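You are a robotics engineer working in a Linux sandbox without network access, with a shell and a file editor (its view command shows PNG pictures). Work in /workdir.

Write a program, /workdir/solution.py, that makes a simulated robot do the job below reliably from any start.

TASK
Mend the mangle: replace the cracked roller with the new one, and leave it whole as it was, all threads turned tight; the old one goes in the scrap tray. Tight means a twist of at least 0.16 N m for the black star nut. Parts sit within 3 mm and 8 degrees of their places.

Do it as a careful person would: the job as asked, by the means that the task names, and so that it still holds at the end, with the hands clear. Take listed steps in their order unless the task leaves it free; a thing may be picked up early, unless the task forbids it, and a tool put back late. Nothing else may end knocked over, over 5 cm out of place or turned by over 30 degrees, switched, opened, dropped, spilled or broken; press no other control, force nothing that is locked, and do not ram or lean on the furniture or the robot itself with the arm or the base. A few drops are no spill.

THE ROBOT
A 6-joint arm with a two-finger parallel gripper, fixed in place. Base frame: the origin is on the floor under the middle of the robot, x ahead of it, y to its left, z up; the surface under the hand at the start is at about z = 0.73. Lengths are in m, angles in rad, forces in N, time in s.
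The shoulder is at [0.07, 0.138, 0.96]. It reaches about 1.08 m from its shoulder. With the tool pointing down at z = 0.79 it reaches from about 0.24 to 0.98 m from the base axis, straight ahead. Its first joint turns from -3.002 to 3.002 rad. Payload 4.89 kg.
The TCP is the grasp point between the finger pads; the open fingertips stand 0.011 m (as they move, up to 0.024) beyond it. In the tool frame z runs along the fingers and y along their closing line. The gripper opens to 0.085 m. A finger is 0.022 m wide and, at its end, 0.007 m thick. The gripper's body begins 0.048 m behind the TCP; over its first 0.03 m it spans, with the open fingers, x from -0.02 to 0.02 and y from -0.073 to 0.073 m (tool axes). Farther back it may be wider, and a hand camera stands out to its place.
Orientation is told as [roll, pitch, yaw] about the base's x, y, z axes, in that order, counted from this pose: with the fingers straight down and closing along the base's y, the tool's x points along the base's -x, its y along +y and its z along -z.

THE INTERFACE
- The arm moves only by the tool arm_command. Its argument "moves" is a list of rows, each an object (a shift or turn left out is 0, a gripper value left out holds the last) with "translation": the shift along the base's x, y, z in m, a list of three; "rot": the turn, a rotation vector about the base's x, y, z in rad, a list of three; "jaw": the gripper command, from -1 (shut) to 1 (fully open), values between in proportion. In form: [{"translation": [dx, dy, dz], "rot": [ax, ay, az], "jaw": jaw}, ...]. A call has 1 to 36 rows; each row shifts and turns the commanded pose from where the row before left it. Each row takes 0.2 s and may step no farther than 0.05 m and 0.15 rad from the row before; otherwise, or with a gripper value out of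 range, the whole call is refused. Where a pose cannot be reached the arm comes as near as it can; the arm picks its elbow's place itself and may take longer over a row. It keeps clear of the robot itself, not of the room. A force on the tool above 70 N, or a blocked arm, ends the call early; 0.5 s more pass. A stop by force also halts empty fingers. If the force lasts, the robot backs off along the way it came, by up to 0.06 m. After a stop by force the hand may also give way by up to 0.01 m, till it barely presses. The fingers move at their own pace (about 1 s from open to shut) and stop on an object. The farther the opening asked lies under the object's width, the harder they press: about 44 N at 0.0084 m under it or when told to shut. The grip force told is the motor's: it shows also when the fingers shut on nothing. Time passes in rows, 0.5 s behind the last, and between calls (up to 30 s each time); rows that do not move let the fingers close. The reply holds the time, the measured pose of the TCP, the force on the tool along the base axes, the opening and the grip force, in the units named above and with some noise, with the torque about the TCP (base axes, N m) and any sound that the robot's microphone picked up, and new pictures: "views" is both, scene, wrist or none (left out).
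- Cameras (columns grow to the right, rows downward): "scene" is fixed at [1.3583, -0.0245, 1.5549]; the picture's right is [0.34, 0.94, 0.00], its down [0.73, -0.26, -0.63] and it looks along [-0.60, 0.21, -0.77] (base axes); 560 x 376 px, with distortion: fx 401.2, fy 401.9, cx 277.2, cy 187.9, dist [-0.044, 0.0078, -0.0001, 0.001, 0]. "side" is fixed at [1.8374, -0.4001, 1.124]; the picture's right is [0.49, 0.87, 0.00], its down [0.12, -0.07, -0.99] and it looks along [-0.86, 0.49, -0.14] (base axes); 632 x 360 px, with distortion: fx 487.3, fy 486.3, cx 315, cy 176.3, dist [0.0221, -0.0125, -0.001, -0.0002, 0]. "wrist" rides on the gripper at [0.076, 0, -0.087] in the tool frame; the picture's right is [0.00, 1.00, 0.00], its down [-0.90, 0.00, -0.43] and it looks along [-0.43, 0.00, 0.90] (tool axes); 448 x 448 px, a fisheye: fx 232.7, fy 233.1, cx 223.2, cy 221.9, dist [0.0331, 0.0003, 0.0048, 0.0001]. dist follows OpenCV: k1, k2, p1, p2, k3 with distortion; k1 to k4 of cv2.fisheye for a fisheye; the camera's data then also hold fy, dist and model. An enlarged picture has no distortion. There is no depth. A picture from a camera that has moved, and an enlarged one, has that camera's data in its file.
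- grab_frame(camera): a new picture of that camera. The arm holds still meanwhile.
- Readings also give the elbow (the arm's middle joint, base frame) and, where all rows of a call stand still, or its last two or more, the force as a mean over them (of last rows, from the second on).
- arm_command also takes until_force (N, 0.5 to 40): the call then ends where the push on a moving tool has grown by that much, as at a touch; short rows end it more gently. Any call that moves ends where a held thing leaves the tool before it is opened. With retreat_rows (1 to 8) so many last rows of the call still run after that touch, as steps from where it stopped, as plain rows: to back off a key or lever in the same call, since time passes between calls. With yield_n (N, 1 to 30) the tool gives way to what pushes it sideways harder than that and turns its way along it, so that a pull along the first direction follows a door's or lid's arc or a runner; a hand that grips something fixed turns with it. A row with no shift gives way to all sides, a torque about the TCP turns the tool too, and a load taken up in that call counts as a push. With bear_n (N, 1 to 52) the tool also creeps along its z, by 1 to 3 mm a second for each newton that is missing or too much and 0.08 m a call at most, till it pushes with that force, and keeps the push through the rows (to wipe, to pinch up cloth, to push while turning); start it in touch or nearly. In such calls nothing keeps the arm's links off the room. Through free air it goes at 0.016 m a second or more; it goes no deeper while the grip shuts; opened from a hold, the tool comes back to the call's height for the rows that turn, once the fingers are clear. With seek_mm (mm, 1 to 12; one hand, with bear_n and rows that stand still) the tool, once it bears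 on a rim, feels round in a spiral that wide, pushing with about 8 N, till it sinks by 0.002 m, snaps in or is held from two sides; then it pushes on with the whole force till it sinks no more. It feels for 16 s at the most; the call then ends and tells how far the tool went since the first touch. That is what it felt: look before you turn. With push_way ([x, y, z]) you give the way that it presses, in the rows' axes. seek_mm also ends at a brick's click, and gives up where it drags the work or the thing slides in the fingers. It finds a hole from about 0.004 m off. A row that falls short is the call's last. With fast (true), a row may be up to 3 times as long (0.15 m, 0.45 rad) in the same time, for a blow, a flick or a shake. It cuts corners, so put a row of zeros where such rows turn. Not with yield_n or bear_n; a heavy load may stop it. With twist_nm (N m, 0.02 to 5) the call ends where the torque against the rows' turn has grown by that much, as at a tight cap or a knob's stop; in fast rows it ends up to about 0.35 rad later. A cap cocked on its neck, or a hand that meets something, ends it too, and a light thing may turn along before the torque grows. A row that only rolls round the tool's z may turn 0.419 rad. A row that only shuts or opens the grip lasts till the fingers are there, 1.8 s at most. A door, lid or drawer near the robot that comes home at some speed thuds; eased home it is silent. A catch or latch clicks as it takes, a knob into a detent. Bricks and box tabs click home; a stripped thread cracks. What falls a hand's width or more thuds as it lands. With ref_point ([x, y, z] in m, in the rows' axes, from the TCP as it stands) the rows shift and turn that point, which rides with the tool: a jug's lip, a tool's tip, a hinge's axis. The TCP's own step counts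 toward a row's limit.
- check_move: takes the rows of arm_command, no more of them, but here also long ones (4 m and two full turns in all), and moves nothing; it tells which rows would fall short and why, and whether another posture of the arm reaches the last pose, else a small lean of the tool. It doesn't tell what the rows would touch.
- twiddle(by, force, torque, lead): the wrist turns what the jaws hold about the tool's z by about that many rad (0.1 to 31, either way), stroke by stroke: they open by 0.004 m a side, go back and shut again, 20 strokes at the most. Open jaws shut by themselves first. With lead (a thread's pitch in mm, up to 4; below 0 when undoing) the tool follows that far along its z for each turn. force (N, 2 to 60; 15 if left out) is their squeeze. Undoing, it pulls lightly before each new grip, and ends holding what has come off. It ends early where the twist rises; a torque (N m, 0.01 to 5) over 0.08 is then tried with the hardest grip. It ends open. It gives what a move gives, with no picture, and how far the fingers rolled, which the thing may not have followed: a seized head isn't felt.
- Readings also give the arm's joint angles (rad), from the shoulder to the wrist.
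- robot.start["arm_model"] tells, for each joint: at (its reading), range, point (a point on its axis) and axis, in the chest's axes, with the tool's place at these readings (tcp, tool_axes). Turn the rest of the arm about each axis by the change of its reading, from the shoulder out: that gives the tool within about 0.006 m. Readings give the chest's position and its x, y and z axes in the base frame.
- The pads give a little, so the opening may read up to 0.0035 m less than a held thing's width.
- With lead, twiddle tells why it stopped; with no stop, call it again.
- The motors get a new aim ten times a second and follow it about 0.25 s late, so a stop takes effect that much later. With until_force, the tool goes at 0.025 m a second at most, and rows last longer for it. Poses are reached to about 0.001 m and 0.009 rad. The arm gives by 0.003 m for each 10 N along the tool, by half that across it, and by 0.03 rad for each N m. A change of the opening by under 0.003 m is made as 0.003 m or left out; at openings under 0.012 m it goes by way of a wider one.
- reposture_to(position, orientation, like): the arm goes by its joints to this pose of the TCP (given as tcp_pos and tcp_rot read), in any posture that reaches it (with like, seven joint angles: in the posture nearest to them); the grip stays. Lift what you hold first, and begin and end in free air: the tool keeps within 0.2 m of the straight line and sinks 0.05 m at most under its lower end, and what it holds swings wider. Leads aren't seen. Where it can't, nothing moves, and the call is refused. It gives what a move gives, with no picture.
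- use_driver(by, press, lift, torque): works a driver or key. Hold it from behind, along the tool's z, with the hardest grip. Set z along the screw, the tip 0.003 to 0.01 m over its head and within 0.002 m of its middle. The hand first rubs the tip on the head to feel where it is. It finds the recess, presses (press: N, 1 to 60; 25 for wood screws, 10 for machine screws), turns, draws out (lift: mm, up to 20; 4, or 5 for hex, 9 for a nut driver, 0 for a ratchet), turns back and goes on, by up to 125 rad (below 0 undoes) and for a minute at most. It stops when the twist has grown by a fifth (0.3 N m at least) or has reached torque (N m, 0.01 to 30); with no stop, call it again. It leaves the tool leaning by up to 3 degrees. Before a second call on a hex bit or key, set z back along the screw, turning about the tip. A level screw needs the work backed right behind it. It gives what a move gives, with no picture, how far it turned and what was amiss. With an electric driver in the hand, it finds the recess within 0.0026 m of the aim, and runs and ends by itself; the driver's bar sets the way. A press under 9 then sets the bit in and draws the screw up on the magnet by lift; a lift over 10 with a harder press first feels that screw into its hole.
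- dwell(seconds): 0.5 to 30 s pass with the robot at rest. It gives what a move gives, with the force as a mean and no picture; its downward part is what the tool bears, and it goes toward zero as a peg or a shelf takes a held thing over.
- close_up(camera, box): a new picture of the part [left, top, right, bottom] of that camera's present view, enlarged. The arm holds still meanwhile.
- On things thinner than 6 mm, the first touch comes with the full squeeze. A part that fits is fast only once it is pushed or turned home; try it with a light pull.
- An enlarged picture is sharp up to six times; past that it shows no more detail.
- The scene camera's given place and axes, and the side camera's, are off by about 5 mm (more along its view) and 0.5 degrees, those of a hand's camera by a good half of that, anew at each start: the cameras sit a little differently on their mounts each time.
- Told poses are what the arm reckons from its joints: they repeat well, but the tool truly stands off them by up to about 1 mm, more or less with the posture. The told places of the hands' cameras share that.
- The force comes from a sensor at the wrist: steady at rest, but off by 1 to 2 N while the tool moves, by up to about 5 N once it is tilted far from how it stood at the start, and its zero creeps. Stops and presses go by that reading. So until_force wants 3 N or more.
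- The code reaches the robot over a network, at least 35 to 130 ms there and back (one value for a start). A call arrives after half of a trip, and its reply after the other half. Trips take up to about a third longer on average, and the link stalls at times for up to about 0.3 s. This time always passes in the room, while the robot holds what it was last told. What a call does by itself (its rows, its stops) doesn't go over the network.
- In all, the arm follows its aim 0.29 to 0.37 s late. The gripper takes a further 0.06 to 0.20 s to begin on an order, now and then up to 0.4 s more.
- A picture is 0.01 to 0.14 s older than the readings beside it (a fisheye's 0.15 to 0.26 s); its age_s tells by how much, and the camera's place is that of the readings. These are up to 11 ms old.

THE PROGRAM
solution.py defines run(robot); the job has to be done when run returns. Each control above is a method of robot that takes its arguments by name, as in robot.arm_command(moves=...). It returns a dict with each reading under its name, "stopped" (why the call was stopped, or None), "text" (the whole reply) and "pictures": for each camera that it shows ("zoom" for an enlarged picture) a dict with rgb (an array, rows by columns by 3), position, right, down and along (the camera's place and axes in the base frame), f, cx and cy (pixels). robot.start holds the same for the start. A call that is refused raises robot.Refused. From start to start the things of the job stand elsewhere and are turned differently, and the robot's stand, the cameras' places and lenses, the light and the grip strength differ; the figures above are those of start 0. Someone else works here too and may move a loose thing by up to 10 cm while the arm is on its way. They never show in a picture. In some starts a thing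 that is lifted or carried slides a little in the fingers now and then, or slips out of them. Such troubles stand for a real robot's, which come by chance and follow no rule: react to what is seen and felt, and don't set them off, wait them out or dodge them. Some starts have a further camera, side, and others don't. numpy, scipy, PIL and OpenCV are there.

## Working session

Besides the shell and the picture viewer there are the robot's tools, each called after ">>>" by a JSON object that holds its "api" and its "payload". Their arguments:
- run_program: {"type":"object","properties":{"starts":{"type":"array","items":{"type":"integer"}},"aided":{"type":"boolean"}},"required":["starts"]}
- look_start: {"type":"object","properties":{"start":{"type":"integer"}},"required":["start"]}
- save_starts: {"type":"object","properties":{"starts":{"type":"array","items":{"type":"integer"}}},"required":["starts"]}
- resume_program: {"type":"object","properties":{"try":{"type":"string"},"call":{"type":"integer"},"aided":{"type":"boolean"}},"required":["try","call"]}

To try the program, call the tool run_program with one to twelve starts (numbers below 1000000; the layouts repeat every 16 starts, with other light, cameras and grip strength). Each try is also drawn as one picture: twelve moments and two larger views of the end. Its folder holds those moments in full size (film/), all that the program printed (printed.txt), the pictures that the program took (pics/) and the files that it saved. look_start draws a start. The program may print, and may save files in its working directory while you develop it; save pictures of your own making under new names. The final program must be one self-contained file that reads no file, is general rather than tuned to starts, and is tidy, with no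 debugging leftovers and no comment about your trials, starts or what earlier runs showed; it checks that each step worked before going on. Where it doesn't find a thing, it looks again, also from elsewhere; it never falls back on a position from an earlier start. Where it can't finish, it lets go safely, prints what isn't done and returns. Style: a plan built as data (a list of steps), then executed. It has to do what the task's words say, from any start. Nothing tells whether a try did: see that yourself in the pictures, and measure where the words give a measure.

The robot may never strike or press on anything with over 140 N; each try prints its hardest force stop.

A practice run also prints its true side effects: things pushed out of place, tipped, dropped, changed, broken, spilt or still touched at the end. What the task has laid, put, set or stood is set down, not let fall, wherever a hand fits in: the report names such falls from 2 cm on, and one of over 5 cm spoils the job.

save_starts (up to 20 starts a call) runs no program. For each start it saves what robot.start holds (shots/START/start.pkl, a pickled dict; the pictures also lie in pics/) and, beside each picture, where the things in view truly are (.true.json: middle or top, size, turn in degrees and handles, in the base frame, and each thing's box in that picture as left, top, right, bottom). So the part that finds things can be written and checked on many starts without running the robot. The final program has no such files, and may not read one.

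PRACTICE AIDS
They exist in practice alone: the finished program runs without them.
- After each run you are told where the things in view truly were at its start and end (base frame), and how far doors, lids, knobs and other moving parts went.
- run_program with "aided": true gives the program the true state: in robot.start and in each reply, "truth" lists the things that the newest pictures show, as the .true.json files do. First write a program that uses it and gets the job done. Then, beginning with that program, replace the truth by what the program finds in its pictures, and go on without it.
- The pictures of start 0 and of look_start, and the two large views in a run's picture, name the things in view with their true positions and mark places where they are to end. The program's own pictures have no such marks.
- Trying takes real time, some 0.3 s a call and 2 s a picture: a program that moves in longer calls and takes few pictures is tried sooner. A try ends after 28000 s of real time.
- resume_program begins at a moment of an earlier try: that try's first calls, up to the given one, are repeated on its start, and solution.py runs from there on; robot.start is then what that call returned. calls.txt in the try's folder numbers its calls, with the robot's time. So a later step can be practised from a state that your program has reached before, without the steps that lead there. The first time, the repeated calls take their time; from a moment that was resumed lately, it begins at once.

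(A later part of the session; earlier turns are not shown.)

```bash
cd /workdir && cat dev/p3_arm.py dev/p4_place.py
```

```text
# ---------------------------------------------------------------- the arm

SHOULDER = np.array([0.06, 0.0, 0.96])
LONGEST = 0.805  # the most that the arm is stretched, from shoulder to wrist
SPIN = 2.8  # how far the wrist is rolled to either side
TRAVEL = 0.905  # at this height the hand and its load clear the mangle
GIVE = 0.00015  # m that the arm yields to each newton across the hand


class Trouble(Exception):
    """Something did not work out; the step is tried anew."""


def posture(hand):
    """With the hand in this pose: the way that the arm points, how far it is stretched and where its wrist's joints are."""
    last = hand(0.242 * Z)
    heading = np.arctan2(*(last - SHOULDER)[1::-1]) - np.arcsin(min(0.134 / radius_of(last), 1))
    side = turn(heading * Z) @ Y
    middle = last - 0.1 * unit(np.cross(side, hand.R[:, 2]))
    first = middle - 0.134 * side
    return heading, norm(first - SHOULDER), np.array([first, middle, last])


def spin_of(hand):
    return wrap(posture(hand)[0] - hand.yaw)


def upright(place, spin):
    return Pose.flat(place, posture(Pose(place))[0] - spin)


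def within_reach(hand, pivot=None):
    """The hand's pose, leaned outward about pivot as little as the arm's length needs."""
    pivot = Pose(hand.p if pivot is None else pivot)
    side = turn(posture(hand)[0] * Z) @ Y
    for angle in np.arange(0, 0.6, 0.01):
        leaned = Pose(pivot.p, turn(-angle * side)) * pivot.inv() * hand
        if posture(leaned)[1] <= LONGEST:
            return leaned
    raise Trouble('the place is out of reach')


def outward(place):
    return unit((place - SHOULDER) * [1, 1, 0])


def radius_of(place):
    return norm(place[..., :2] - SHOULDER[:2])


class Arm:
    """Moves the hand to poses. hand is its measured pose, aim the pose that it was last sent to.

    back is a line on the table, as a point and its normal, behind which tall things may overhang.
    """

    def __init__(self, robot):
        self.robot = robot
        self.read(robot.start)
        self.aim, self.back = self.hand, (np.zeros(2), np.zeros(2))

    def behind(self, places):
        return (places[..., :2] - self.back[0]) @ self.back[1]

    def read(self, reply):
        self.hand = Pose(reply['tcp_pos'], Rotation.from_euler('xyz', reply['tcp_rot']).as_matrix())
        self.width, self.spin = reply['gripper_width'], reply['joint angles'][-1]
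        self.force, self.twist = np.array(reply['wrist_force']), reply['moment'][2]
        self.stopped = reply['stopped']

    def send(self, rows, **options):
        """Runs rows and tells whether all of them ran."""
        for first in range(0, len(rows), 36):
            batch = rows[first:first + 36]
            try:
                self.reply = self.robot.arm_command(moves=batch, **options)
            except self.robot.Refused as refusal:
                raise Trouble(f'a move was refused ({refusal})')
            self.read(self.reply)
            for row in batch:
                self.aim = Pose(self.aim.p + row.get('translation', 0), turn(row.get('rot', 0 * Z)) @ self.aim.R)
            if self.stopped:
                self.aim = self.hand
                return False
        return True

    def rows(self, poses, step, swivel=0.14):
        rows, last = [], self.aim
        for pose in poses:
            shift, spin = pose.p - last.p, rotvec(pose.R @ last.R.T)
            count = int(np.ceil(max(norm(shift) / step, norm(spin) / swivel, 1e-6)))
            rows += [dict(translation=(shift / count).tolist(), rot=(spin / count).tolist())] * count
            last = pose
        return rows

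    def go(self, *poses, step=0.04, wary=False):
        """Moves through free air; wary: by feel. Far back it always does so, and keeps low."""
        poses = [pose.at_height(min(pose.p[2], np.interp(self.behind(pose.p), (0.04, 0.07, 0.14), (1.3, TRAVEL, 0.83)))) for pose in poses]
        wary = wary or max(self.behind(pose.p) for pose in (self.aim, *poses)) > 0.04
        if not self.send(self.rows(poses, step), **({'until_force': 15} if wary else {})):
            raise Trouble(f'the arm was stopped ({self.stopped})')
        miss = np.r_[self.hand.p - self.aim.p, rotvec(self.hand.R @ self.aim.R.T)]
        share = 0.3 if norm(miss[:3]) < 0.003 and norm(miss[3:]) < 0.03 else 1
        self.aim = Pose(self.aim.p + share * miss[:3], turn(share * miss[3:]) @ self.aim.R)

    def travel(self, goal, step, wary=False):
        """Goes up, across and down to goal, with the wrist kept inside its range; wary: down by feel."""
        start, path = self.aim, []
        spins = self.spin, spin_of(goal)
        if norm((goal.p - start.p)[:2]) > 0.008 or abs(spins[1] - spins[0]) > 0.08:
            a, b = (pose.at_height(max(pose.p[2], TRAVEL)) for pose in (start, goal))
            swivel = posture(b)[0] - spins[1] - posture(a)[0] + spins[0]
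            count = int(np.ceil(max(norm(b.p - a.p) / (0.95 * step), abs(swivel) / 0.125, 1)))
            for share in np.linspace(0, 1, count + 1)[int(start.p[2] >= TRAVEL - 0.002):]:
                place = Pose(a.p + share * (b.p - a.p), turn(a.lean + share * (b.lean - a.lean)))
                path.append(within_reach(place * Pose.flat(0 * Z, posture(place)[0] - np.interp(share, (0, 1), spins))))
        if path and (wary or goal.p[2] >= TRAVEL):
            self.go(*path, step=step)
            path = []
            if goal.p[2] >= TRAVEL:
                return
        self.go(*path, goal, step=step, wary=wary)

    def feel(self, goal, force=6, step=0.003):
        """Creeps toward goal and tells whether it met something on the way."""
        return not self.send(self.rows([goal], step), until_force=force)

    def settle(self):
        """Lets the held part, which bears on a rim, feel round for its hole."""
        self.send([dict(translation=[0, 0, 0])] * 2, bear_n=8, seek_mm=4, push_way=[0, 0, -1])
        self.aim = self.hand

    def wipe(self, shift):
        """Slides the hand along while it bears down."""
        self.send(self.rows([self.aim + shift], 0.003), bear_n=6, push_way=[0, 0, -1], until_force=16)
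        self.aim = self.hand

    def rise(self, height=TRAVEL):
        if self.aim.p[2] < height:
            self.go(within_reach(self.aim.at_height(height)))

    def jaws(self, width):
        self.send([dict(jaw=float(np.clip(width / 0.0425 - 1, -1, 1)))])

    def roll(self, spin, lead=0.0, step=0.4, **options):
        """Rolls the wrist to spin, following a thread of this lead, and tells whether it got there."""
        angle = self.spin - spin
        count = int(np.ceil(max(abs(angle) / step, 1e-6)))
        row = dict(rot=(self.aim.R[:, 2] * angle / count).tolist(), translation=[0, 0, lead * angle / count / (2 * np.pi)])
        return self.send([row] * count, **options)

    def picture(self):
        self.send([dict(translation=[0, 0, 0])], views='wrist')
        return self.reply['pictures']['wrist']


# ---------------------------------------------------------------- the things and where they are

SEEN, FOUND, SURE = 0.35, 0.42, 0.5  # the agreements at which a thing counts as seen, as found when lost, and as beyond doubt
CELL = 0.005  # of the table's map
HIGH = 1.06  # the hand's height for an overview
ROOM = 0.002  # the least gap that the hand needs to other things


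def lie(height, roll=0, pitch=0):
    """A way to lie on the table: the height of the origin, and the turn from upright in degrees."""
    return Pose(height * Z, turn(np.radians([roll, pitch, 0])))


class Thing:
    """Something on the table. lies: the ways in which it may lie there; period: the turn that leaves it alike."""

    def __init__(self, name, shape, lies=(lie(0),), period=np.pi, slack=ON_TABLE):
        self.name, self.shape, self.lies, self.period, self.slack = name, shape, lies, period, slack
        self.size = np.abs(shape.corners).max()
        self.long = self.size > 0.05
        self.phases = np.arange(4) * period / 4 if shape is NUT else [0]
        self.pose, self.seated, self.astray = None, False, False

    @property
    def tumbled(self):
        return self.pose.R[2, 2] < 0.85

    def alike(self, pose):
        return [pose * Pose.flat(0 * Z, yaw) for yaw in np.arange(0, 6.28, self.period)]

    def nearest_alike(self, pose, other):
        return max(self.alike(pose), key=lambda twin: np.trace(twin.R.T @ other.R))

    def off(self, a, b):
        """How far its ends lie apart in two poses."""
        axis = 2 if self.shape is NUT else 0
        b = self.nearest_alike(b, a)
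        return norm(a.p - b.p) + self.size * angle_between(a.R[:, axis], b.R[:, axis])


class Part(Thing):
    """seat: its place in the frame; grip: the TCP from its middle; depth: how far it is lifted to come clear."""

    def __init__(self, name, shape, lies, seat, grip, depth, period=np.pi):
        super().__init__(name, shape, lies, period, np.array([0.01, 0.01, 1e-5, 0.03, 0.03, 0.2]))
        self.seat, self.grip, self.depth = Pose(seat), np.array(grip), depth
        self.seated = shape is not NEW_ROLLER
        self.bite, self.tight, self.failures = None, False, []

    def width(self, hand):
        """Its width between the fingers of the hand in this pose."""
        return 0.0296 if self.shape is NUT else np.ptp(self.shape.corners, axis=0)[np.abs(hand.R[:, 1] @ self.pose.R).argmax()]

    def setbacks(self, hand=None):
        """How often the hand has failed at it where it now lies; given a pose, in about that one."""
        return sum(norm(place - self.pose.p) < 0.008 and (hand is None or norm(rotvec(hand.R @ other.R.T)) < 0.2) for place, other in self.failures)


class Workplace:
    """Keeps track of the things and of the free table by the cameras."""

    def __init__(self, robot):
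        self.robot, self.arm = robot, Arm(robot)
        self.frame = Thing('mangle', FRAME, slack=ON_TABLE + [0, 0, 0.004, 0.012, 0.012, 0])
        self.tray, self.cradle = Thing('scrap tray', TRAY), Thing('cradle', CRADLE)
        self.bar = Part('spring bar', BAR, [lie(0.006), lie(0.014, 90)], (0, 0, 0.102), (-0.012, 0, 0.02), 0.039)
        self.old = Part('cracked roller', OLD_ROLLER, [lie(0.015), lie(0.019)], (0, 0, 0.06), (0, 0, 0.0135), 0.037)
        self.new = Part('new roller', NEW_ROLLER, [lie(0.015), lie(0.027)], (0, 0, 0.06), (0, 0, 0.0135), 0.037)
        ends = (('first', -1), ('second', 1))
        lies = [lie(0.013), lie(0.0126, 180), lie(0.0116, 0, 90), lie(0.016, 90), lie(0.016, 48.6)]
        self.blocks = [Part(f'{name} block', BLOCK, lies, (end * CHEEK_X, 0, 0.0826), (0, 0, 0.0265), 0.017) for name, end in ends]
        lies = [lie(0.008), lie(0.008, 180), lie(0.0145, 90)]
        self.nuts = [Part(f'{name} nut', NUT, lies, (end * STUD_X, 0, 0.1158), (0, 0, 0.019), 0.027, np.pi / 3) for name, end in ends]
        self.parts = [self.bar, self.old, self.new, *self.blocks, *self.nuts]
        self.things = {thing.name: thing for thing in (self.frame, self.tray, self.cradle, *self.parts)}
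        self.held = self.hold = self.span = None
        self.fix = np.zeros(6)
        self.grid = self.table = None
        self.far_views = [View(robot.start['pictures']['wrist'], blockers=[(hand_shape(self.arm.width), self.arm.hand)])]

    def known(self, *without):
        return [(thing.shape, thing.pose) for thing in self.things.values() if thing.pose and thing not in without]

    def mangle(self):
        return [self.frame] + [part for part in self.parts if part.seated]

    def riders(self):
        return [(part.shape, self.frame.pose.inv() * part.pose if part.pose else part.seat) for part in self.mangle()[1:]]

    def put(self, thing, pose):
        """Notes a thing's pose, and that of what goes with it."""
        if thing is self.frame:
            for part, (_, place) in zip(self.mangle()[1:], self.riders()):
                part.pose = pose * place
        elif thing is self.new and not thing.astray and abs(pose.p[2] - TABLE - thing.lies[1].p[2]) < 0.004:
            self.cradle.pose = Pose.flat(pose.at_height(TABLE).p, pose.yaw)
        thing.pose = pose

    def move(self, goal):
        """Brings the hand to goal, more slowly with a part in it, and by feel where there is little room."""
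        self.arm.travel(goal, 0.025 if self.held else 0.04, self.gap(goal, self.held, round(self.arm.width, 2)) < 0.007)

    def look(self, lifted=True):
        """A view from the hand's camera; it also tells how the held part lies in the fingers."""
        view = View(self.arm.picture(), self.fix, [(hand_shape(self.arm.width), self.arm.hand)])
        self.mind_grip()
        self.balance(view)
        if self.held:
            self.see_held(view, lifted)
        return view

    def balance(self, view):
        bare = circle(self.frame.pose.p, Z, 0.16, 60)[:, :2] if self.table is None else self.grid[::4, ::4][self.table[::4, ::4]]
        view.balance(np.c_[bare, np.full(len(bare), TABLE)], self.known())

    def mind_grip(self):
        """Follows the held part with the hand, and notices when it is gone."""
        part = self.held
        if part:
            part.pose = self.arm.hand * self.hold
            if self.arm.width < self.span - 0.005:
                self.held, part.seated, part.astray = None, False, True
                part.pose = Pose.flat(part.pose.at_height(TABLE + part.lies[0].p[2]).p, part.pose.yaw)
                raise Trouble(f'the {part.name} has slipped out')

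    def see_held(self, view, lifted):
        """Notes how the held part lies in the fingers. Once it is lifted, a slide counts only if it explains the picture clearly better."""
        part, axes = self.held, turn(self.arm.hand.yaw * Z)

        def matched(shifts, pitches, sideways=1e-5, down=1e-5):
            slack = np.array([sideways, 0.0005, down, 0.01, 0.04, 0.2 if part.shape is NUT else 0.01])
            guesses = [Pose(part.pose.p + axes @ shift, turn(pitch * axes[:, 1]) @ part.pose.R @ turn(phase * Z))
                       for shift, pitch, phase in itertools.product(shifts, pitches, part.phases)]
            poses = [fit([view], part.shape, guess, slack, axes=axes)[0] for guess in guesses]
            return best(((view.agreement(part.shape, pose), pose) for pose in poses if pose.p[2] < part.pose.p[2] + 0.0005), (0, None))

        score, pose = matched([0 * Z], [0], sideways=1e-5 if lifted else 0.001)
        if lifted and score < SURE + 0.2:
            sunk = matched([-0.002 * Z, -0.005 * Z], (0, -0.1, 0.1), down=0.002)
            shifted = matched([-0.003 * X, 0.003 * X], (0, -0.1, 0.1), sideways=0.002)
            score, pose = best([(score, pose), (sunk[0] - 0.1, sunk[1]), (shifted[0] - 0.15, shifted[1])])
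        if score >= SEEN:
            part.pose, self.hold = pose, self.arm.hand.inv() * pose

    def match(self, views, thing, guess, reach):
        """The thing's pose fitted from a guess, and its score: of several views, two must bear it out."""
        riders = self.riders() if thing is self.frame else []
        slack = thing.slack * ([0.1, 0.1, 1, 1, 1, 1] if thing.seated else [1, 1, 1, 3, 3, 1] if thing.astray else 1)
        if thing.astray or thing.seated and len(views) > 1:
            slack[2] = 0.003
        pose, _ = fit(views, thing.shape, guess, slack, reach, riders)
        if any(other is not thing and other.shape is thing.shape and other.pose and norm(other.pose.p - pose.p) < 0.02 for other in self.parts):
            return 0.0, pose
        riders = [(shape, pose * place) for shape, place in riders]
        score = second_best(view.agreement(thing.shape, pose, riders, not thing.seated) for view in views)
        return score * (self.credit(views, thing, pose) if thing.astray else 1), pose

    def headroom(self, part, pose):
        """How far a part in this pose keeps from sinking into the table or into another thing; small loose ones give way to a long one."""
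        points = pose(thin(part.shape.skeleton, 300))
        firm = self.known(part, *(other for other in self.parts if part.long and not other.long and not other.seated))
        return min([points[:, 2].min() - TABLE] + [shape.gap(place.inv()(points), painted=True) for shape, place in firm])

    def credit(self, views, part, pose):
        """How far a stray part may be believed in this pose. A small one must also show its colour, and should lie on the plain table."""
        credit = ramp(self.headroom(part, pose), -0.0055, -0.0025)
        if not part.long:
            credit *= ramp(second_best(view.colouring(part.shape, pose) for view in views), 0.3, 0.8)
            credit *= 1 if self.room([])(pose.p) > 0.01 else 0.7
        return credit

    def guesses(self, views, thing, way, centre, radius):
        """Where in these views the thing may lie in this way, as (score, pose) pairs."""
        shape = thing.shape.joined(self.riders()) if thing is self.frame else thing.shape
        shape = Shape(shape.spacing).joined([(shape, Pose(R=way.R))])
        cell = np.clip(thing.size / 40, 0.0015, 0.004) * (2 if radius > 0.3 else 1)
        period, flips = (thing.period, [0]) if abs(way.R[2, 2]) > 0.99 else (2 * np.pi, [0, np.pi])
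        yaws = np.linspace(0, period, int(period / min(1.6 * cell / thing.size, 0.2)), endpoint=False)
        allowed = None if self.table is None else self.on_table
        found = [guess for view in views for guess in search(view, shape, TABLE + way.p[2], centre, radius, cell, yaws, allowed)]
        return [(score, pose * Pose(R=turn(flip * Z) @ way.R)) for score, pose in ranked(found, 3 + len(views)) for flip in flips]

    def spot(self, views, thing, radius=0.15, least=SEEN):
        """Matches a thing where it was last, or else within radius of there, and tells whether it was seen."""
        if thing.seated and not self.spot(views, self.frame, radius):
            return False
        last = (self.frame.pose * thing.seat).at_height(thing.pose.p[2]) if thing.seated else thing.pose
        starts = [last] if last else []
        if thing.astray:
            cant = 0.12 * Y if thing.long else 0.22 * X
            starts += [self.frame.pose * thing.seat * Pose(lift * Z, turn(side * cant))
                       for lift in np.arange(0, thing.depth, 0.004) for side in ((0,) if thing.shape is NUT else (0, -1, 1))]
        others = self.known(*(self.mangle() if thing is self.frame else [thing]))
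        views = [view.past((BARE_FRAME if shape is FRAME else shape, pose) for shape, pose in others) for view in views]
        found = [self.match(views, thing, start * Pose.flat(0 * Z, phase), 0.004) for start in starts for phase in thing.phases]
        if thing.astray or not thing.seated and best(found, (0,))[0] < SURE:
            ways = [way for way in thing.lies if thing.astray or abs(way.R[2, 2] - (last or Pose()).R[2, 2]) < 0.3]
            guesses = [guess for way in ways for _, guess in self.guesses(views, thing, way, (last or self.frame.pose).p, radius)]
            if thing.astray and not thing.long:
                guesses += [guess for way in ways for _, guess in self.guesses(views, thing, way + BASE_TOP * Z, self.frame.pose.p, 0.14)[:2]]
            found += [self.match(views, thing, guess, 0.008) for guess in guesses]
            if thing.long:
                found += [self.match(views, thing, pose + shift, 0.008) for _, pose in ranked(found, 2) for shift in circle(0 * Z, Z, 0.012, 6)]
        score, pose = best(found, (0, None))
        if score >= least:
            self.put(thing, thing.nearest_alike(pose, last or pose))
        return score >= least

    def views_round(self, place, height):
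        """Views to all sides from over a place, or from as near as nothing overhangs."""
        place, views = place[:2] - max(self.arm.behind(place), 0) * self.arm.back[1], []
        for spin in np.copysign(2.1, self.arm.spin) * np.array([1, 0, -1]):
            self.move(within_reach(upright([*place, height], spin)))
            views.append(self.look())
        return views

    def sweep(self, thing):
        """Looks for a lost thing from high over the mangle, then from over the middle of the table on either side."""
        middle = self.room([])(self.grid)
        places = self.grid[(middle > 0.75 * middle.max()) & (np.abs(radius_of(self.grid) - 0.64) < 0.2)]
        stands, views = [self.frame.pose.p[:2]], []
        for _ in range(3):
            views += self.views_round(stands[-1], HIGH)
            if self.spot(views[-6:], thing, 0.55, FOUND):
                return
            if len(places):
                stands.append(places[np.min([norm(places - stand) for stand in stands], 0).argmax()])
        raise Trouble(f'the {thing.name} is not to be found')

    def seek(self, thing):
        """Looks for a thing from all round its last place, then farther off; a part may lie in any way."""
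        if thing.seated:
            self.seek(self.frame)
        thing.astray, thing.seated = thing in self.parts, False
        if not self.held:
            self.arm.jaws(0.06)
        for radius in (0.25, 0.1, 0.1, 0.1):
            before = thing.pose.p
            if not self.spot(self.views_round(before, TRAVEL), thing, radius, FOUND):
                self.sweep(thing)
            elif norm(thing.pose.p - before) < 0.03:
                if thing.astray:
                    thing.astray, thing.seated = False, thing.off(thing.pose, self.frame.pose * thing.seat) < 0.014
                return
        raise Trouble(f'the {thing.name} is not seen from near by')

    def find(self, thing, stand):
        """Goes to the pose stand(), which depends on the thing, till the thing is seen where that pose assumes it."""
        for _ in range(4):
            before = thing.pose
            self.move(stand())
            if not self.spot([self.look()], thing):
                self.seek(thing)
                self.move(stand())
            if thing.off(before, thing.pose) < 0.008:
                return
        raise Trouble(f'the {thing.name} is seen at ever new places')

    def covered(self, things, margin=0.0):
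        """The map's cells under these (shape, pose) pairs."""
        cells = np.zeros(self.grid.shape[:2], np.uint8)
        for shape, pose in things:
            corners = np.round((pose(shape.corners)[:, 1::-1] - self.grid[0, 0, ::-1]) / CELL).astype(np.int32)
            cv2.fillConvexPoly(cells, cv2.convexHull(corners), 1)
        return ndimage.distance_transform_edt(cells == 0) * CELL <= margin if things else cells > 0

    def map_table(self, views):
        """Notes the plain table round the mangle, with that under the known things."""
        self.grid = level_grid(self.frame.pose.p, 0.7, CELL)
        votes = 0
        for view in views:
            rgb, seen = view.past(self.known()).top_view(self.grid, TABLE)
            slope = norm(np.dstack(np.gradient(np.log(rgb + 8), axis=(0, 1))))
            plain = (view.likeness(rgb, 'table') > 0.5) & (slope < 0.12)
            votes = votes + np.where(plain, 1, -1) * (seen & (norm(self.grid - view.camera.p[:2]) < 0.65))
        bare = (votes > 0) | self.covered(self.known(), 0.02) | (votes == 0) & self.covered(self.known(), 0.05)
        patches, _ = ndimage.label(ndimage.binary_opening(bare, iterations=2))
        self.table = patches == patches[len(patches) // 2, len(patches) // 2]

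    def on_table(self, places):
        planes = ConvexHull(self.grid[self.table]).equations
        return (places @ planes[:, :2].T + planes[:, 2]).max(-1) < 0.02

    def room(self, things):
        """A function that tells how far points are from these things and from the table's edge."""
        distance = ndimage.distance_transform_edt(np.pad(self.table & ~self.covered(things), 1)) * CELL

        def clearance(points):
            cells = np.clip(np.round((points[..., :2] - self.grid[0, 0]) / CELL).astype(int) + 1, 0, len(distance) - 1)
            return distance[cells[..., 0], cells[..., 1]]
        return clearance

    def gap(self, hand, part, width=0.05):
        """How near the hand in this pose, opened to width, comes to anything but the part."""
        own, gaps = hand_shape(width, ample=True), [1.0]
        for shape, pose in self.known(*(self.mangle() if part and part.seated else [part])):
            if norm((pose.p - hand.p)[:2]) < 0.35:
                place = hand.inv() * pose
                gaps += [own.gap(place(shape.skeleton)), shape.gap(place.inv()(own.corners), painted=True) + 0.002]
        return min(gaps)

    def awkward(self, hand, part, spin=None, width=0.05):
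        """The cost of a pose of the hand: it should have room, be within reach, keep the wrist in front and take little turning."""
        own, (_, stretch, joints) = spin_of(hand), posture(hand)
        return (abs(own - (self.arm.spin if spin is None else spin)) + 0.5 * abs(own) * (spin is None) + 100 * (abs(own) > SPIN)
                + np.interp(self.gap(hand, part, width), (-0.02, 0, ROOM, 0.008), (90, 25, 6, 0)) + 1000 * max(stretch - LONGEST, 0)
                + 200 * max(self.arm.behind(joints[2]) - 0.06, 0))
```

```bash
cd /workdir && sed -n 1,340p dev/p5_job.py
```

```text
# ---------------------------------------------------------------- the steps

SNUG, FIRM = 0.15, 0.5  # N m: the twist at which a nut has come down, and that to which it is drawn up
HOLDS, STEADY = 0.27, 0.21  # N m that a tight nut withstands backward, for a moment or for several steps
PLAY = 0.0025  # how far a part may stay above its place
REGRIP = 2.4  # the wrist's roll at which a stroke begins
TIP = -0.52  # the hand's pitch when it takes a tumbled part to tip it up


class Job(Workplace):

    def __init__(self, robot):
        super().__init__(robot)
        self.way_home = Pose()
        self.hints, self.shunned = [], []

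    # ------------------------------------------------------------ looking round

    def take_hints(self):
        """Where the fixed cameras seem to show the mangle, and after that a fan of places before the arm."""
        hints = []
        for name, picture in self.robot.start['pictures'].items():
            if name != 'wrist':
                hints += self.guesses([View(picture)], self.frame, lie(0), SHOULDER + 0.3 * X, 1.0)[:2 if name == 'scene' else 1]
        self.hints = [pose for _, pose in ranked(hints, 3) if 0.3 < radius_of(pose.p) < 1.1]
        for angle in (0, -0.6, 0.6, -1.2, 1.2):
            self.hints.append(Pose(SHOULDER + turn(angle * Z) @ outward(self.arm.hand.p) * 0.7).at_height(TABLE))

    def find_mangle(self):
        """Checks one hint after the other with the hand's camera, from a safe distance."""
        home = np.array(self.robot.start['tcp_pos'])
        for _ in self.hints:
            hint, self.hints = self.hints[0], self.hints[1:] + self.hints[:1]
            spin = np.copysign(1.57, self.arm.spin)
            for radius, z in ((radius_of(home), max(home[2], 1.02)), (max(radius_of(hint.p) - 0.25, 0.4), 1.02)):
                self.move(upright((SHOULDER + radius * outward(hint.p)) * [1, 1, 0] + z * Z, spin))
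            self.put(self.frame, hint)
            self.far_views.append(self.look())
            if self.spot(self.far_views[-1:], self.frame, 0.3, SURE):
                for view in self.far_views:
                    self.balance(view)
                return
        raise Trouble('the mangle is not to be found')

    def survey(self):
        """Looks at the mangle from all round: that corrects the hand camera's told place and shows the free table.

        The row of tray and new roller marks the back of the workplace.
        """
        frame = self.frame
        views = self.views_round(frame.pose.p, HIGH)
        for spin, end in zip(np.copysign(0.8, self.arm.spin) * np.array([3, 1, -1, -3]), (-1, 1, -1, 1)):
            place = frame.pose([0.06 * end, 0, 0])
            place[2] = TRAVEL
            self.move(within_reach(upright(place - max(radius_of(place) - 0.88, 0) * outward(place), spin)))
            views.append(self.look())
        places = [frame.pose.p[:2] for view in views if self.spot([view], frame)]
        if len(places) < 5:
            self.find_mangle()
            raise Trouble('the mangle is not seen from all round')
        pose = Pose.flat([*np.mean(places, 0), TABLE], frame.pose.yaw)
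        pose, fix = fit(views, FRAME.joined(self.riders()), pose, reach=0.012, fix=self.fix)
        pose, fix = fit(views, FRAME, pose, reach=0.003, others=self.riders(), fix=fix)
        self.put(frame, pose)
        if sum(view.agreement(FRAME, pose, self.known(frame)) < SEEN for view in views) > 1:
            raise Trouble('the views of the mangle do not agree')
        self.fix, frame.slack = fix, ON_TABLE
        for view in self.far_views:
            view.correct(fix)
        self.map_table(self.far_views + views)
        for thing in (self.new, self.tray):
            if not self.spot(self.far_views + views[:3], thing, 0.55):
                self.sweep(thing)
        self.new.pose = self.new.nearest_alike(self.new.pose, pose)
        self.map_table(self.far_views + views)
        point, way = self.tray.pose.p[:2], unit(np.cross(self.new.pose.p - self.tray.pose.p, Z))[:2]
        self.arm.back = point, way * np.sign((point - pose.p[:2]) @ way)

    # ------------------------------------------------------------ taking and setting down

    def grasps(self, part, grip):
        """The poses in which the hand can take a part, with their costs. Loose parts allow some off centre; small ones, aslant or crosswise."""
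        place = part.pose.p
        if part.tumbled and not part.long:
            axes, grip = self.tipping_axes(part)[0], 0.02 * Z
        else:
            axes = Pose.flat(place, part.pose.yaw)
        ways = [(0, Pose(grip))]
        if not part.seated:
            ways += [(12, Pose(grip + off * X)) for off in both(0.03 if part.long else 0.006)]
        if not part.seated and not part.long:
            ways += [(8 + 4 * abs(pitch), Pose(R=turn(pitch * Y)) * Pose(grip + 0.004 * abs(pitch) * Z)) for pitch in (-0.25, 0.25, -0.5, 0.5)]
            ways += [(max(cost, 8) + 1.5, Pose.flat(0 * Z, np.pi / 2) * way) for cost, way in ways]
        return [(cost, within_reach(pose * way, place)) for pose in part.alike(axes) for cost, way in ways]

    def grasp(self, part, spin=None, grip=None):
        """Looks at a part and shuts the fingers on it."""
        arm, threaded = self.arm, part.shape is NUT and part.seated

        def hand():
            if threaded:
                return upright((self.frame.pose * part.seat).at_height(part.pose.p[2]).p + part.grip, arm.spin)
            choices = self.grasps(part, part.grip if grip is None else grip)
            return cheapest(choices, lambda pose: self.awkward(pose, part, spin) + 20 * part.setbacks(pose))

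        try:
            for stand in (lambda: within_reach(hand().at_height(TRAVEL)), lambda: hand() * Pose(0.032 * Z))[:1 + int(part.pose.p[2] < 0.825)]:
                self.open_for(part.width(hand()))
                self.find(part, stand)
            if threaded:
                arm.roll(self.biting(part, spin or 0))
            goal = hand()
            self.open_for(part.width(goal))
            if norm(rotvec(goal.R @ arm.aim.R.T)) > 0.15:
                self.move(goal * Pose(0.032 * Z))
            self.close_on(part, goal)
        except Trouble:
            part.astray = not part.seated
            part.failures.append((part.pose.p, hand()))
            raise

    def open_for(self, width):
        if abs(self.arm.width - width - 0.018) > 0.003:
            self.arm.jaws(width + 0.018)

    def close_on(self, part, goal):
        arm = self.arm
        arm.go(goal * Pose(0.03 * Z))
        if arm.feel(goal, 8, 0.005):
            part.astray = not part.seated
            raise Trouble(f'the fingers met something on their way to the {part.name}')
        arm.jaws(0)
        if abs(arm.width - part.width(goal)) > 0.003:
            part.astray = not part.seated
            raise Trouble(f'the fingers have not got the {part.name}')
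        self.span = arm.width
        self.note_hold(part)

    def note_hold(self, part):
        """The fingers centre a part and square it up, all but its tilt between the pads."""
        hold = self.arm.hand.inv() * part.pose
        across = unit(hold.R[1] * [1, 1, 0]) if part.shape is NUT else np.round(hold.R[1])
        self.held, self.hold = part, Pose(hold.p * [1, 0, 1], turn(swing(hold.R @ across, Y)) @ hold.R)

    def release(self, margin=0.016):
        part, self.held = self.held, None
        part.pose = self.arm.hand * self.hold
        part.bite = self.arm.hand.yaw - self.frame.pose.yaw if part.seated else None
        self.arm.jaws(self.span + margin)

    def lower(self):
        """Lets the held part down where it is, till it touches, and draws the hand back."""
        self.arm.feel(self.arm.aim.at_height(TABLE), 5)
        self.held.astray = True
        self.release()
        self.arm.go(self.arm.aim * Pose(0.04 * Z))

    def draw_out(self, part, force=15):
        """Lifts the held part off its seat, unless it sticks. A stop eases the side load, so it goes on while it gains."""
        arm = self.arm
        low = reached = arm.aim.p[2]
        while arm.feel(arm.aim.at_height(low + part.depth), force, 0.004):
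            self.mind_grip()
            if arm.aim.p[2] < reached + 0.003:
                arm.send(arm.rows([arm.aim.at_height(low)], 0.004))
                return False
            reached = arm.aim.p[2]
        part.seated = False
        return True

    def take(self, part):
        if self.held is not part:
            self.stand_up(part)
            self.grasp(part)
            self.look(lifted=False)
            if not self.draw_out(part):
                self.release()
                raise Trouble(f'the {part.name} sticks')
        if part.tumbled:
            self.lower()
            raise Trouble(f'the {part.name} is not upright')
        self.arm.rise()

    def carrying(self, place):
        """The hand's pose that brings the held part to this place, where it can the same way round as it was."""
        part = self.held
        hands = [pose * self.hold.inv() for pose in part.alike(place)]
        costs = [self.awkward(hand, part) + 8 * (k > 0 and part.shape is not NUT) + 1000 * (hand.R[2, 2] < 0.7) for k, hand in enumerate(hands)]
        return hands[np.argmin(costs)]

    def set_down(self, part, place, base=None, depth=0.04):
        """Lowers the held part onto place(), which may depend on the thing base, and lets go once it lies there."""
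        arm = self.arm

        def over(height):
            hand = self.carrying(place()) + depth * Z
            return within_reach(hand.at_height(max(hand.p[2], height)))

        if base:
            self.find(base, lambda: over(TRAVEL))
            self.find(base, lambda: over(0))
        else:
            self.move(over(0))
            self.look()
        goal = self.carrying(place())
        arm.go(goal + depth * Z)
        arm.feel(goal + -0.008 * Z)
        if base is self.frame and arm.hand.p[2] > goal.p[2] + PLAY:
            arm.settle()
        self.look()
        miss = abs(part.pose.p[2] - place().p[2]) + min(part.size, 0.1) * angle_between(part.pose.R[:, 2], place().R[:, 2]) / 2
        if miss > (0.007 if base else 0.012):
            raise Trouble(f'the {part.name} does not come down onto its place')
        self.release()
        part.pose, part.seated = part.pose.at_height(place().p[2]), base is self.frame
        arm.go(arm.aim + 0.04 * Z)
        if miss > PLAY or not self.spot([self.look()], part):
            self.seek(part)
        if part.pose.p[2] > place().p[2] + PLAY or part.off(part.pose, place()) > (0.01 if base is self.frame else 0.025):
            raise Trouble(f'the {part.name} has not stayed in its place')

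    def free_cells(self, clearance, stride):
        """Free places on the table within easy reach."""
        cells = self.grid[::stride, ::stride].reshape(-1, 2)
        return cells[(clearance(cells) > 0.03) & (np.abs(radius_of(cells) - 0.64) < 0.23)]

    def risk(self, cells):
        """What places cost for lying far back, near the table's edge or near an earlier mishap."""
        cost = 10 * np.maximum(self.arm.behind(cells) + 0.05, 0) + 1.5 * np.maximum(0.16 - self.room([])(cells), 0)
        return cost + sum(10 * np.maximum(0.12 - norm(cells - place[:2]), 0) for place in self.shunned)

    def free_spot(self, part, taken):
        """A place on the table near the mangle with room for the part and the fingers."""
        clearance = self.room(taken)
        cells = self.free_cells(clearance, 2)
        risk = self.risk(cells)
        spine = np.linspace(-1, 1, 9)[:, None] * max(part.size - 0.016, 0) * X
        choices = []
        for swivel in np.radians(np.arange(-90, 90, 15) if part.long else [0]):
            yaw = self.frame.pose.yaw + swivel
            room = clearance(cells[:, None] + (spine @ turn(yaw * Z).T)[:, :2]).min(1)
            cost = risk + norm(cells - (self.frame.pose * part.seat).p[:2]) + 0.05 * abs(swivel) + 15 * np.maximum(0.065 - room, 0)
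            choices += [(-cost[k], Pose.flat([*cells[k], TABLE], yaw) * part.lies[0]) for k in np.argsort(cost)[:8] if room[k] > 0.03]
        if not choices:
            raise Trouble(f'there is no room on the table for the {part.name}')
        return best(choices)[1]

    def lay_aside(self, part):
        self.take(part)
        taken = self.known(part)
        if self.bar.seated:
            taken.append((BAR, self.free_spot(self.bar, taken)))
        place = self.free_spot(part, taken)
        self.shunned.append(place.p)
        self.set_down(part, lambda: place)
        self.shunned.pop()

    def scrap(self, part):
        self.take(part)
        self.set_down(part, lambda: self.tray.pose * part.lies[1], self.tray)

    def install(self, part):
        self.take(part)
        if not part.long and (self.hold.R[2, 2] < 0.98 or part.shape is BLOCK and abs(self.hold.R[1, 1]) < 0.9):
            self.lay_aside(part)
            self.take(part)
        short = FREE_RUN * (part.shape is NUT)
        self.set_down(part, lambda: self.frame.pose * part.seat + short * Z, self.frame, part.depth - short)

    # ------------------------------------------------------------ parts that have fallen

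    @staticmethod
    def tipping_axes(part):
        """Level axes at a tumbled part's middle such that turning it about their y brings its top up; upside down, it has several."""
        ways = [pose.R[:, 0] for pose in part.alike(part.pose)] if part.pose.R[2, 2] < -0.85 else [-part.pose.R[:, 2]]
        return [Pose.flat(part.pose.p, np.arctan2(way[1], way[0])) for way in ways]

    def roomiest(self, part, choices):
        """Of these axes, those where the leaning hand and the wrist have the most room to tip the part, with their score."""
        clearance = self.room(self.known(part))

        def leeway(axes):
            _, stretch, joints = posture(axes * Pose(R=turn((TIP + np.pi / 2) * Y)))
            if stretch > LONGEST - 0.02 or abs(spin_of(axes)) > 1.7:
                return -1.0
            return min(clearance(axes(np.outer(np.linspace(-0.1, 0.16, 8), X))).min(), clearance(joints).min(), 0.075)

        places = np.array([axes.p for axes in choices])
        costs = 0.05 * self.risk(places[:, :2]) + 0.01 * norm(places - part.pose.p)
        return best((leeway(axes) - cost, axes) for axes, cost in zip(choices, costs))

    def make_room(self, part):
        """Returns the axes about which a tumbled part can be tipped where it lies, or else carries it to a better place."""
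        height = TABLE - (part.shape.corners @ part.pose.R[2]).min()
        cells = self.free_cells(self.room(self.known(part)), 6)
        most, roomy = self.roomiest(part, [upright([*cell, height], spin) for cell in cells for spin in (-1.5, -1, -0.5, 0.5, 1, 1.5)])
        score, axes = self.roomiest(part, self.tipping_axes(part))
        if score > most - 0.015:
            return axes
        self.grasp(part)
        self.arm.rise()
        place = roomy * self.tipping_axes(part)[0].inv() * part.pose
        self.set_down(part, lambda: place)
        return None

    def tip(self, part, axes):
        """Turns a tumbled part toward upright, by a quarter turn at most."""
        arm = self.arm
        pitches = TIP + np.linspace(0, min(angle_between(part.pose.R[:, 2], Z), np.pi / 2), 13)
        hands = [axes * Pose(R=turn(pitch * Y)) * Pose(0.0205 * Z) for pitch in pitches]
        self.open_for(part.width(axes))
        self.move(axes + 0.08 * Z)
        self.close_on(part, hands[0])
        arm.go(*[hand + 0.02 * Z for hand in hands], step=0.01)
        self.mind_grip()
        self.lower()
        arm.go(axes + 0.1 * Z)

    def topple(self, bar):
        """Lays the bar over from its side onto its face."""
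        self.grasp(bar, grip=0.026 * Z)
        lean = Pose(bar.pose.p + 0.015 * Z, turn(-0.6 * unit(bar.pose.lean)))
        self.arm.go(self.arm.aim + 0.015 * Z, lean * Pose(-bar.pose.p) * self.arm.aim, step=0.01)
        self.lower()

    def cramped(self, part):
        return all(abs(spin_of(hand)) > SPIN or self.gap(hand, part) < ROOM for _, hand in self.grasps(part, part.grip))

    def ways_out(self, part):
        """The shifts by which a part can be slid along without meeting anything; each costs by the room that is lacking at its end."""
        least = min(self.headroom(part, part.pose), 0) - 0.001
        hands, edge = [hand for cost, hand in self.grasps(part, part.grip) if part.long or not cost], self.room([])
        for way, length in itertools.product(circle(0 * Z, Z, 1, 12) @ self.frame.pose.R.T, (0.02, 0.035, 0.06)):
            shift = unit(way * [1, 1, 0]) * length
            if all(self.headroom(part, part.pose + share * shift) > least for share in np.linspace(0.1, 1, 6)):
                gap, margin = max(self.gap(hand + shift, part) for hand in hands), edge((part.pose + shift)(part.shape.corners)).min()
                yield 1000 * max(0.015 - gap, 0) + 200 * max(0.04 - margin, 0) - 30 * length, shift
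```

```bash
cd /workdir && sed -n 341,660p dev/p5_job.py
```

```text
    @staticmethod
    def rakes(part, way):
        """The poses, with their costs, in which the shut fingertips reach behind a part, or bear on its top, to slide it this way."""
        points = part.pose(part.shape.skeleton)
        top = part.pose.at_height(points[:, 2].max()).p
        rear = ((points - top) @ way)[np.abs((points - top) @ np.cross(Z, way)) < 0.012].min()
        for yaw, lean in itertools.product(np.arange(4) * np.pi / 2, (0, 0.25, 0.5, 0.7)):
            axes = turn(lean * np.cross(Z, way)) @ turn((np.arctan2(way[1], way[0]) + yaw) * Z)
            tips = SHUT_TIPS @ axes.T
            front = tips[np.argsort(tips @ way)[2:]].mean(0)
            yield 4 * lean, Pose(top + (rear - 0.003) * way - front, axes)
            yield 4 * lean + 15, Pose(top - 0.002 * way - (front if lean else tips.mean(0)), axes)

    def drag_out(self, part):
        """Slides a part that lies too near something to be taken toward the open table."""
        arm = self.arm

        def hindrance(choice):
            hand, shift = choice
            return max(self.awkward(hand + share * shift, part, width=0) for share in (0, 0.5, 1)) + 20 * part.setbacks(hand)

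        choices = [(cost + more, (hand, shift)) for cost, shift in self.ways_out(part) for more, hand in self.rakes(part, unit(shift))]
        if not choices:
            raise Trouble(f'the {part.name} is hemmed in')
        hand, shift = cheapest(choices, hindrance)
        part.astray = True
        part.failures.append((part.pose.p, hand))
        arm.jaws(0)
        self.move(hand * Pose(0.04 * Z))
        arm.feel(hand * Pose(-0.012 * Z), 5)
        if arm.hand.p[2] < hand.p[2] + 0.006:
            arm.wipe(shift + 0.003 * unit(shift))
            part.pose += shift / 2
        arm.go(arm.aim * Pose(0.04 * Z), wary=True)

    def stand_up(self, part):
        """Finds a part that has gone astray, gets it out into the open and tips it till it stands upright.

        Where sliding it or taking it has failed twice, the other is tried.
        """
        for _ in range(9):
            if part.astray:
                self.seek(part)
                if not part.seated and self.cramped(part) != (part.setbacks() % 3 == 2):
                    self.drag_out(part)
                    continue
            if not part.tumbled:
                return
            if part.long:
                self.topple(part)
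            elif axes := self.make_room(part):
                self.tip(part, axes)
        raise Trouble(f'the {part.name} will not stand upright')

    # ------------------------------------------------------------ the nuts

    def biting(self, nut, spin):
        """The wrist's roll near spin at which the fingers meet the nut's rim as they left it, so that they don't turn it as they shut."""
        if nut.bite is None:
            return spin
        return spin + wrap(upright(nut.pose.p, spin).yaw - self.frame.pose.yaw - nut.bite, nut.period)

    def regrip(self, nut, spin):
        """Takes the nut anew at another roll of the wrist, nearer to the stud's axis by the side load that it last felt."""
        arm, load = self.arm, self.arm.force
        self.release(0.011)
        shift = GIVE * (load - arm.force) * [1, 1, 0]
        spin = self.biting(nut, spin)
        arm.roll(spin)
        arm.go(upright(arm.aim.p + shift, spin))
        arm.jaws(0)
        self.note_hold(nut)
        self.mind_grip()

    def run_out(self, nut):
        """How far the hand holds the nut above its seat."""
        return self.arm.aim.p[2] - nut.grip[2] - nut.seat.p[2] - TABLE

    def unscrew(self, nut):
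        self.stand_up(nut)
        if not nut.seated:
            return
        self.grasp(nut, REGRIP)
        for _ in range(14):
            if not self.arm.roll(-SPIN, PITCH * (self.run_out(nut) < FREE_RUN)):
                raise Trouble(f'the {nut.name} does not turn')
            if self.run_out(nut) > FREE_RUN and self.draw_out(nut, 6):
                return
            self.regrip(nut, REGRIP)
        raise Trouble(f'the {nut.name} does not come off')

    def screw_down(self, nut):
        if not nut.seated:
            self.install(nut)
        self.doubt_nuts()
        self.grasp(nut, -REGRIP)
        for _ in range(14):
            near = self.run_out(nut) < 0.0012
            if self.arm.roll(SPIN, PITCH * (self.run_out(nut) > 0), 0.16 if near else 0.4, twist_nm=SNUG):
                self.regrip(nut, -REGRIP)
            elif self.run_out(nut) < 0.003:
                return self.tighten(nut)
            else:
                self.arm.roll(-SPIN, PITCH)
                raise Trouble(f'the {nut.name} binds before it is down')
        raise Trouble(f'the {nut.name} does not run down its thread')

    def draw_up(self, nut):
        """Turns the held nut in short steps till it takes the twist FIRM or the fingers slip on it; tells how far it gave."""
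        arm, turned, gave, most = self.arm, 0.0, 0.0, 0.0
        while arm.twist < FIRM and (most < HOLDS or turned < gave + 0.7):
            if arm.spin > SPIN - 0.1:
                self.regrip(nut, -1.0)
            step = np.interp(arm.twist, (0.25, 0.45), (0.06, 0.03))
            if turned > 12 or not arm.roll(arm.spin + step):
                raise Trouble(f'the {nut.name} does not get tight')
            turned += step
            if arm.twist > most + 0.03 or arm.twist < HOLDS / 2:
                most, gave = arm.twist, turned
        return gave

    def holds(self):
        """Whether the held nut withstands a try to turn it back."""
        twists = [0.0] * 4
        for _ in range(20):
            self.arm.roll(self.arm.spin - 0.012)
            twists.append(-self.arm.twist)
            if twists[-1] > HOLDS or np.mean(twists[-4:]) > STEADY:
                return True
        return False

    def doubt_nuts(self):
        for nut in self.nuts:
            nut.tight = False

    def tighten(self, nut):
        """Draws a nut up, tries it backward and draws it up again. Where it gives, the other nut is no longer sure."""
        arm = self.arm
        if self.held is not nut:
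            self.grasp(nut, 0)
        elif abs(arm.spin) > 1.5:
            self.regrip(nut, 0)
        gave = self.draw_up(nut)
        holds = self.holds()
        if not holds:
            arm.roll(arm.spin - 0.6)
        if max(gave, self.draw_up(nut)) > 0.4:
            self.doubt_nuts()
        self.release()
        arm.rise()
        nut.pose, nut.tight = nut.pose.at_height(TABLE + nut.seat.p[2]), holds

    def slacken(self, nut):
        self.grasp(nut, 1.5)
        self.arm.roll(-1.5, PITCH)
        self.release()
        self.arm.rise()

    def even_up(self):
        """Tightening one nut can ease the other: goes from one to the other till both hold. Failing that, begins anew with the weaker."""
        for anew in range(4):
            order = sorted(self.nuts, key=lambda nut: nut.tight)
            if anew:
                for nut in order:
                    self.slacken(nut)
                self.doubt_nuts()
            for nut in order * 2 + order[:1]:
                if not nut.tight:
                    self.tighten(nut)
            if all(nut.tight for nut in self.nuts):
                return
        print('  both nuts are drawn up, but one turns back more easily than the other')

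    # ------------------------------------------------------------ the whole mangle

    def stand_for_mangle(self, home, margin, reach):
        """The free pose nearest to home that the mangle can be carried to, with both nuts within reach."""
        now, clearance = self.frame.pose, self.room(self.known(*self.mangle()))
        outline = np.array([(x, y, 0) for x in np.linspace(-0.134, 0.134, 10) for y in both(0.054)] + [(x, 0, 0) for x in (-0.19, -0.14, 0.14, 0.19)])
        places = level_grid(home.p, 0.3, 0.01).reshape(-1, 1, 2)
        least, choices = min(clearance(now(outline)).min(), 0.015), []
        for swivel in np.radians(np.arange(-60, 61, 10)):
            change = wrap(home.yaw + swivel - now.yaw, np.pi)
            rooms = [clearance(now.p[:2] + share * (places - now.p[:2]) + (outline @ turn((now.yaw + share * change) * Z).T)[:, :2]).min(1)
                     for share in np.linspace(0, 1, 7)[1:]]
            studs = places + np.outer(both(STUD_X), turn((now.yaw + change) * Z)[:2, 0])
            cost = (norm(places[:, 0] - home.p[:2]) + 0.1 * abs(swivel) + 4 * np.maximum(margin - rooms[-1], 0)
                    + 100 * (np.min(rooms, 0) < least) + 100 * (radius_of(studs).max(1) > reach))
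            choices.append((-cost.min(), Pose.flat([*places[cost.argmin(), 0], TABLE], now.yaw + change)))
        merit, pose = best(choices)
        if merit < -100:
            raise Trouble('there is no free way for the mangle')
        return pose

    def shift_mangle(self, margin, reach):
        """Carries the whole mangle by its bar, just clear of the table, and notes its way home."""
        arm, frame = self.arm, self.frame
        self.grasp(self.bar, 0, 0.005 * Z)
        home = frame.pose * self.way_home
        goal = self.stand_for_mangle(home, margin, reach)
        self.held, start = None, arm.aim
        try:
            arm.go(start + 0.013 * Z, step=0.003)
            arm.send(arm.rows([goal * frame.pose.inv() * start + 0.013 * Z], 0.012, 0.06))
            self.put(frame, Pose.flat((arm.hand * start.inv() * frame.pose).at_height(TABLE).p, arm.hand.yaw - start.yaw + frame.pose.yaw))
            arm.send(arm.rows([arm.aim.at_height(start.p[2] - 0.001)], 0.003))
            arm.jaws(0.05)
            arm.rise()
            self.find(frame, lambda: within_reach(arm.aim.at_height(0.93)))
        finally:
            self.way_home = frame.pose.inv() * home
        if frame.off(frame.pose, goal) > 0.015:
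            raise Trouble('the mangle has not arrived')

    def draw_near(self):
        if max(radius_of(self.frame.pose(nut.seat.p)) for nut in self.nuts) > 0.885:
            self.shift_mangle(0.04, 0.86)

    def put_back(self):
        if self.frame.off(self.way_home, Pose()) > 0.015:
            self.shift_mangle(0.005, np.inf)

    def inspect(self):
        """Looks the closed mangle over from all round; a nut that is not down on the bar is screwed on anew."""
        views = self.views_round(self.frame.pose.p, 0.93)
        for part in (self.bar, *self.nuts):
            if not self.spot(views, part):
                self.seek(part)
        for nut in self.nuts:
            if not nut.seated or nut.pose.p[2] > TABLE + nut.seat.p[2] + PLAY:
                self.unscrew(nut)
                self.install(nut)
                self.screw_down(nut)
                self.even_up()
                raise Trouble(f'the {nut.name} was not down on the bar')
        if self.bar.off(self.bar.pose, self.frame.pose * self.bar.seat) > 0.012:
            raise Trouble('the spring bar is not seen in its place')

    def withdraw(self):
        """Sets down whatever is still in the hand, and brings the hand clear."""
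        if self.held:
            self.lower()
        self.arm.rise()
        place = (self.frame.pose or self.arm.hand).at_height(1.0).p
        self.move(within_reach(upright(place - 0.1 * outward(place), self.arm.spin)))

    def recover(self, afresh):
        """Brings the hand up into free air, with the part if that is loose in it; afresh: the part is laid aside, to be taken anew."""
        if self.held and self.held.seated:
            self.release()
        try:
            self.mind_grip()
        except Trouble as trouble:
            print(f'  {trouble}')
        if not self.held:
            self.arm.jaws(0.05)
        self.arm.rise()
        if self.held and afresh:
            self.lay_aside(self.held)


PLAN = [
    ('look for the mangle', Job.take_hints),
    ('make sure of the mangle', Job.find_mangle),
    ('survey the table', Job.survey),
    ('bring the mangle within reach', Job.draw_near),
    ('unscrew the {}', Job.unscrew, 'first nut'),
    ('lay the {} aside', Job.lay_aside, 'first nut'),
    ('unscrew the {}', Job.unscrew, 'second nut'),
    ('lay the {} aside', Job.lay_aside, 'second nut'),
    ('lay the {} aside', Job.lay_aside, 'spring bar'),
    ('lay the {} aside', Job.lay_aside, 'first block'),
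    ('lay the {} aside', Job.lay_aside, 'second block'),
    ('put the {} in the scrap tray', Job.scrap, 'cracked roller'),
    ('fit the {}', Job.install, 'new roller'),
    ('fit the {}', Job.install, 'first block'),
    ('fit the {}', Job.install, 'second block'),
    ('fit the {}', Job.install, 'spring bar'),
    ('set the {} on its stud', Job.install, 'first nut'),
    ('screw the {} down', Job.screw_down, 'first nut'),
    ('set the {} on its stud', Job.install, 'second nut'),
    ('screw the {} down', Job.screw_down, 'second nut'),
    ('make sure that both nuts are tight', Job.even_up),
    ('look the mangle over', Job.inspect),
    ('put the mangle back', Job.put_back),
    ('withdraw the hand', Job.withdraw),
]


def attempt(job, step, names, tries=8):
    for number in range(tries):
        try:
            if number:
                job.recover(afresh=number % 2 == 0)
            step(job, *(job.things[name] for name in names))
            return True
        except (Trouble, ValueError, RuntimeError) as trouble:
            print(f'  {trouble}')
    return False


def run(robot):
    job = Job(robot)
    for number, (words, step, *names) in enumerate(PLAN):
        print(words.format(*names))
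        if not attempt(job, step, names):
            attempt(job, lambda job: job.recover(afresh=True), (), 1)
            attempt(job, Job.withdraw, (), 2)
            print('Not done: ' + '; '.join(words.format(*names) for words, _, *names in PLAN[number:]))
            return
    print('The mangle is mended.')
```

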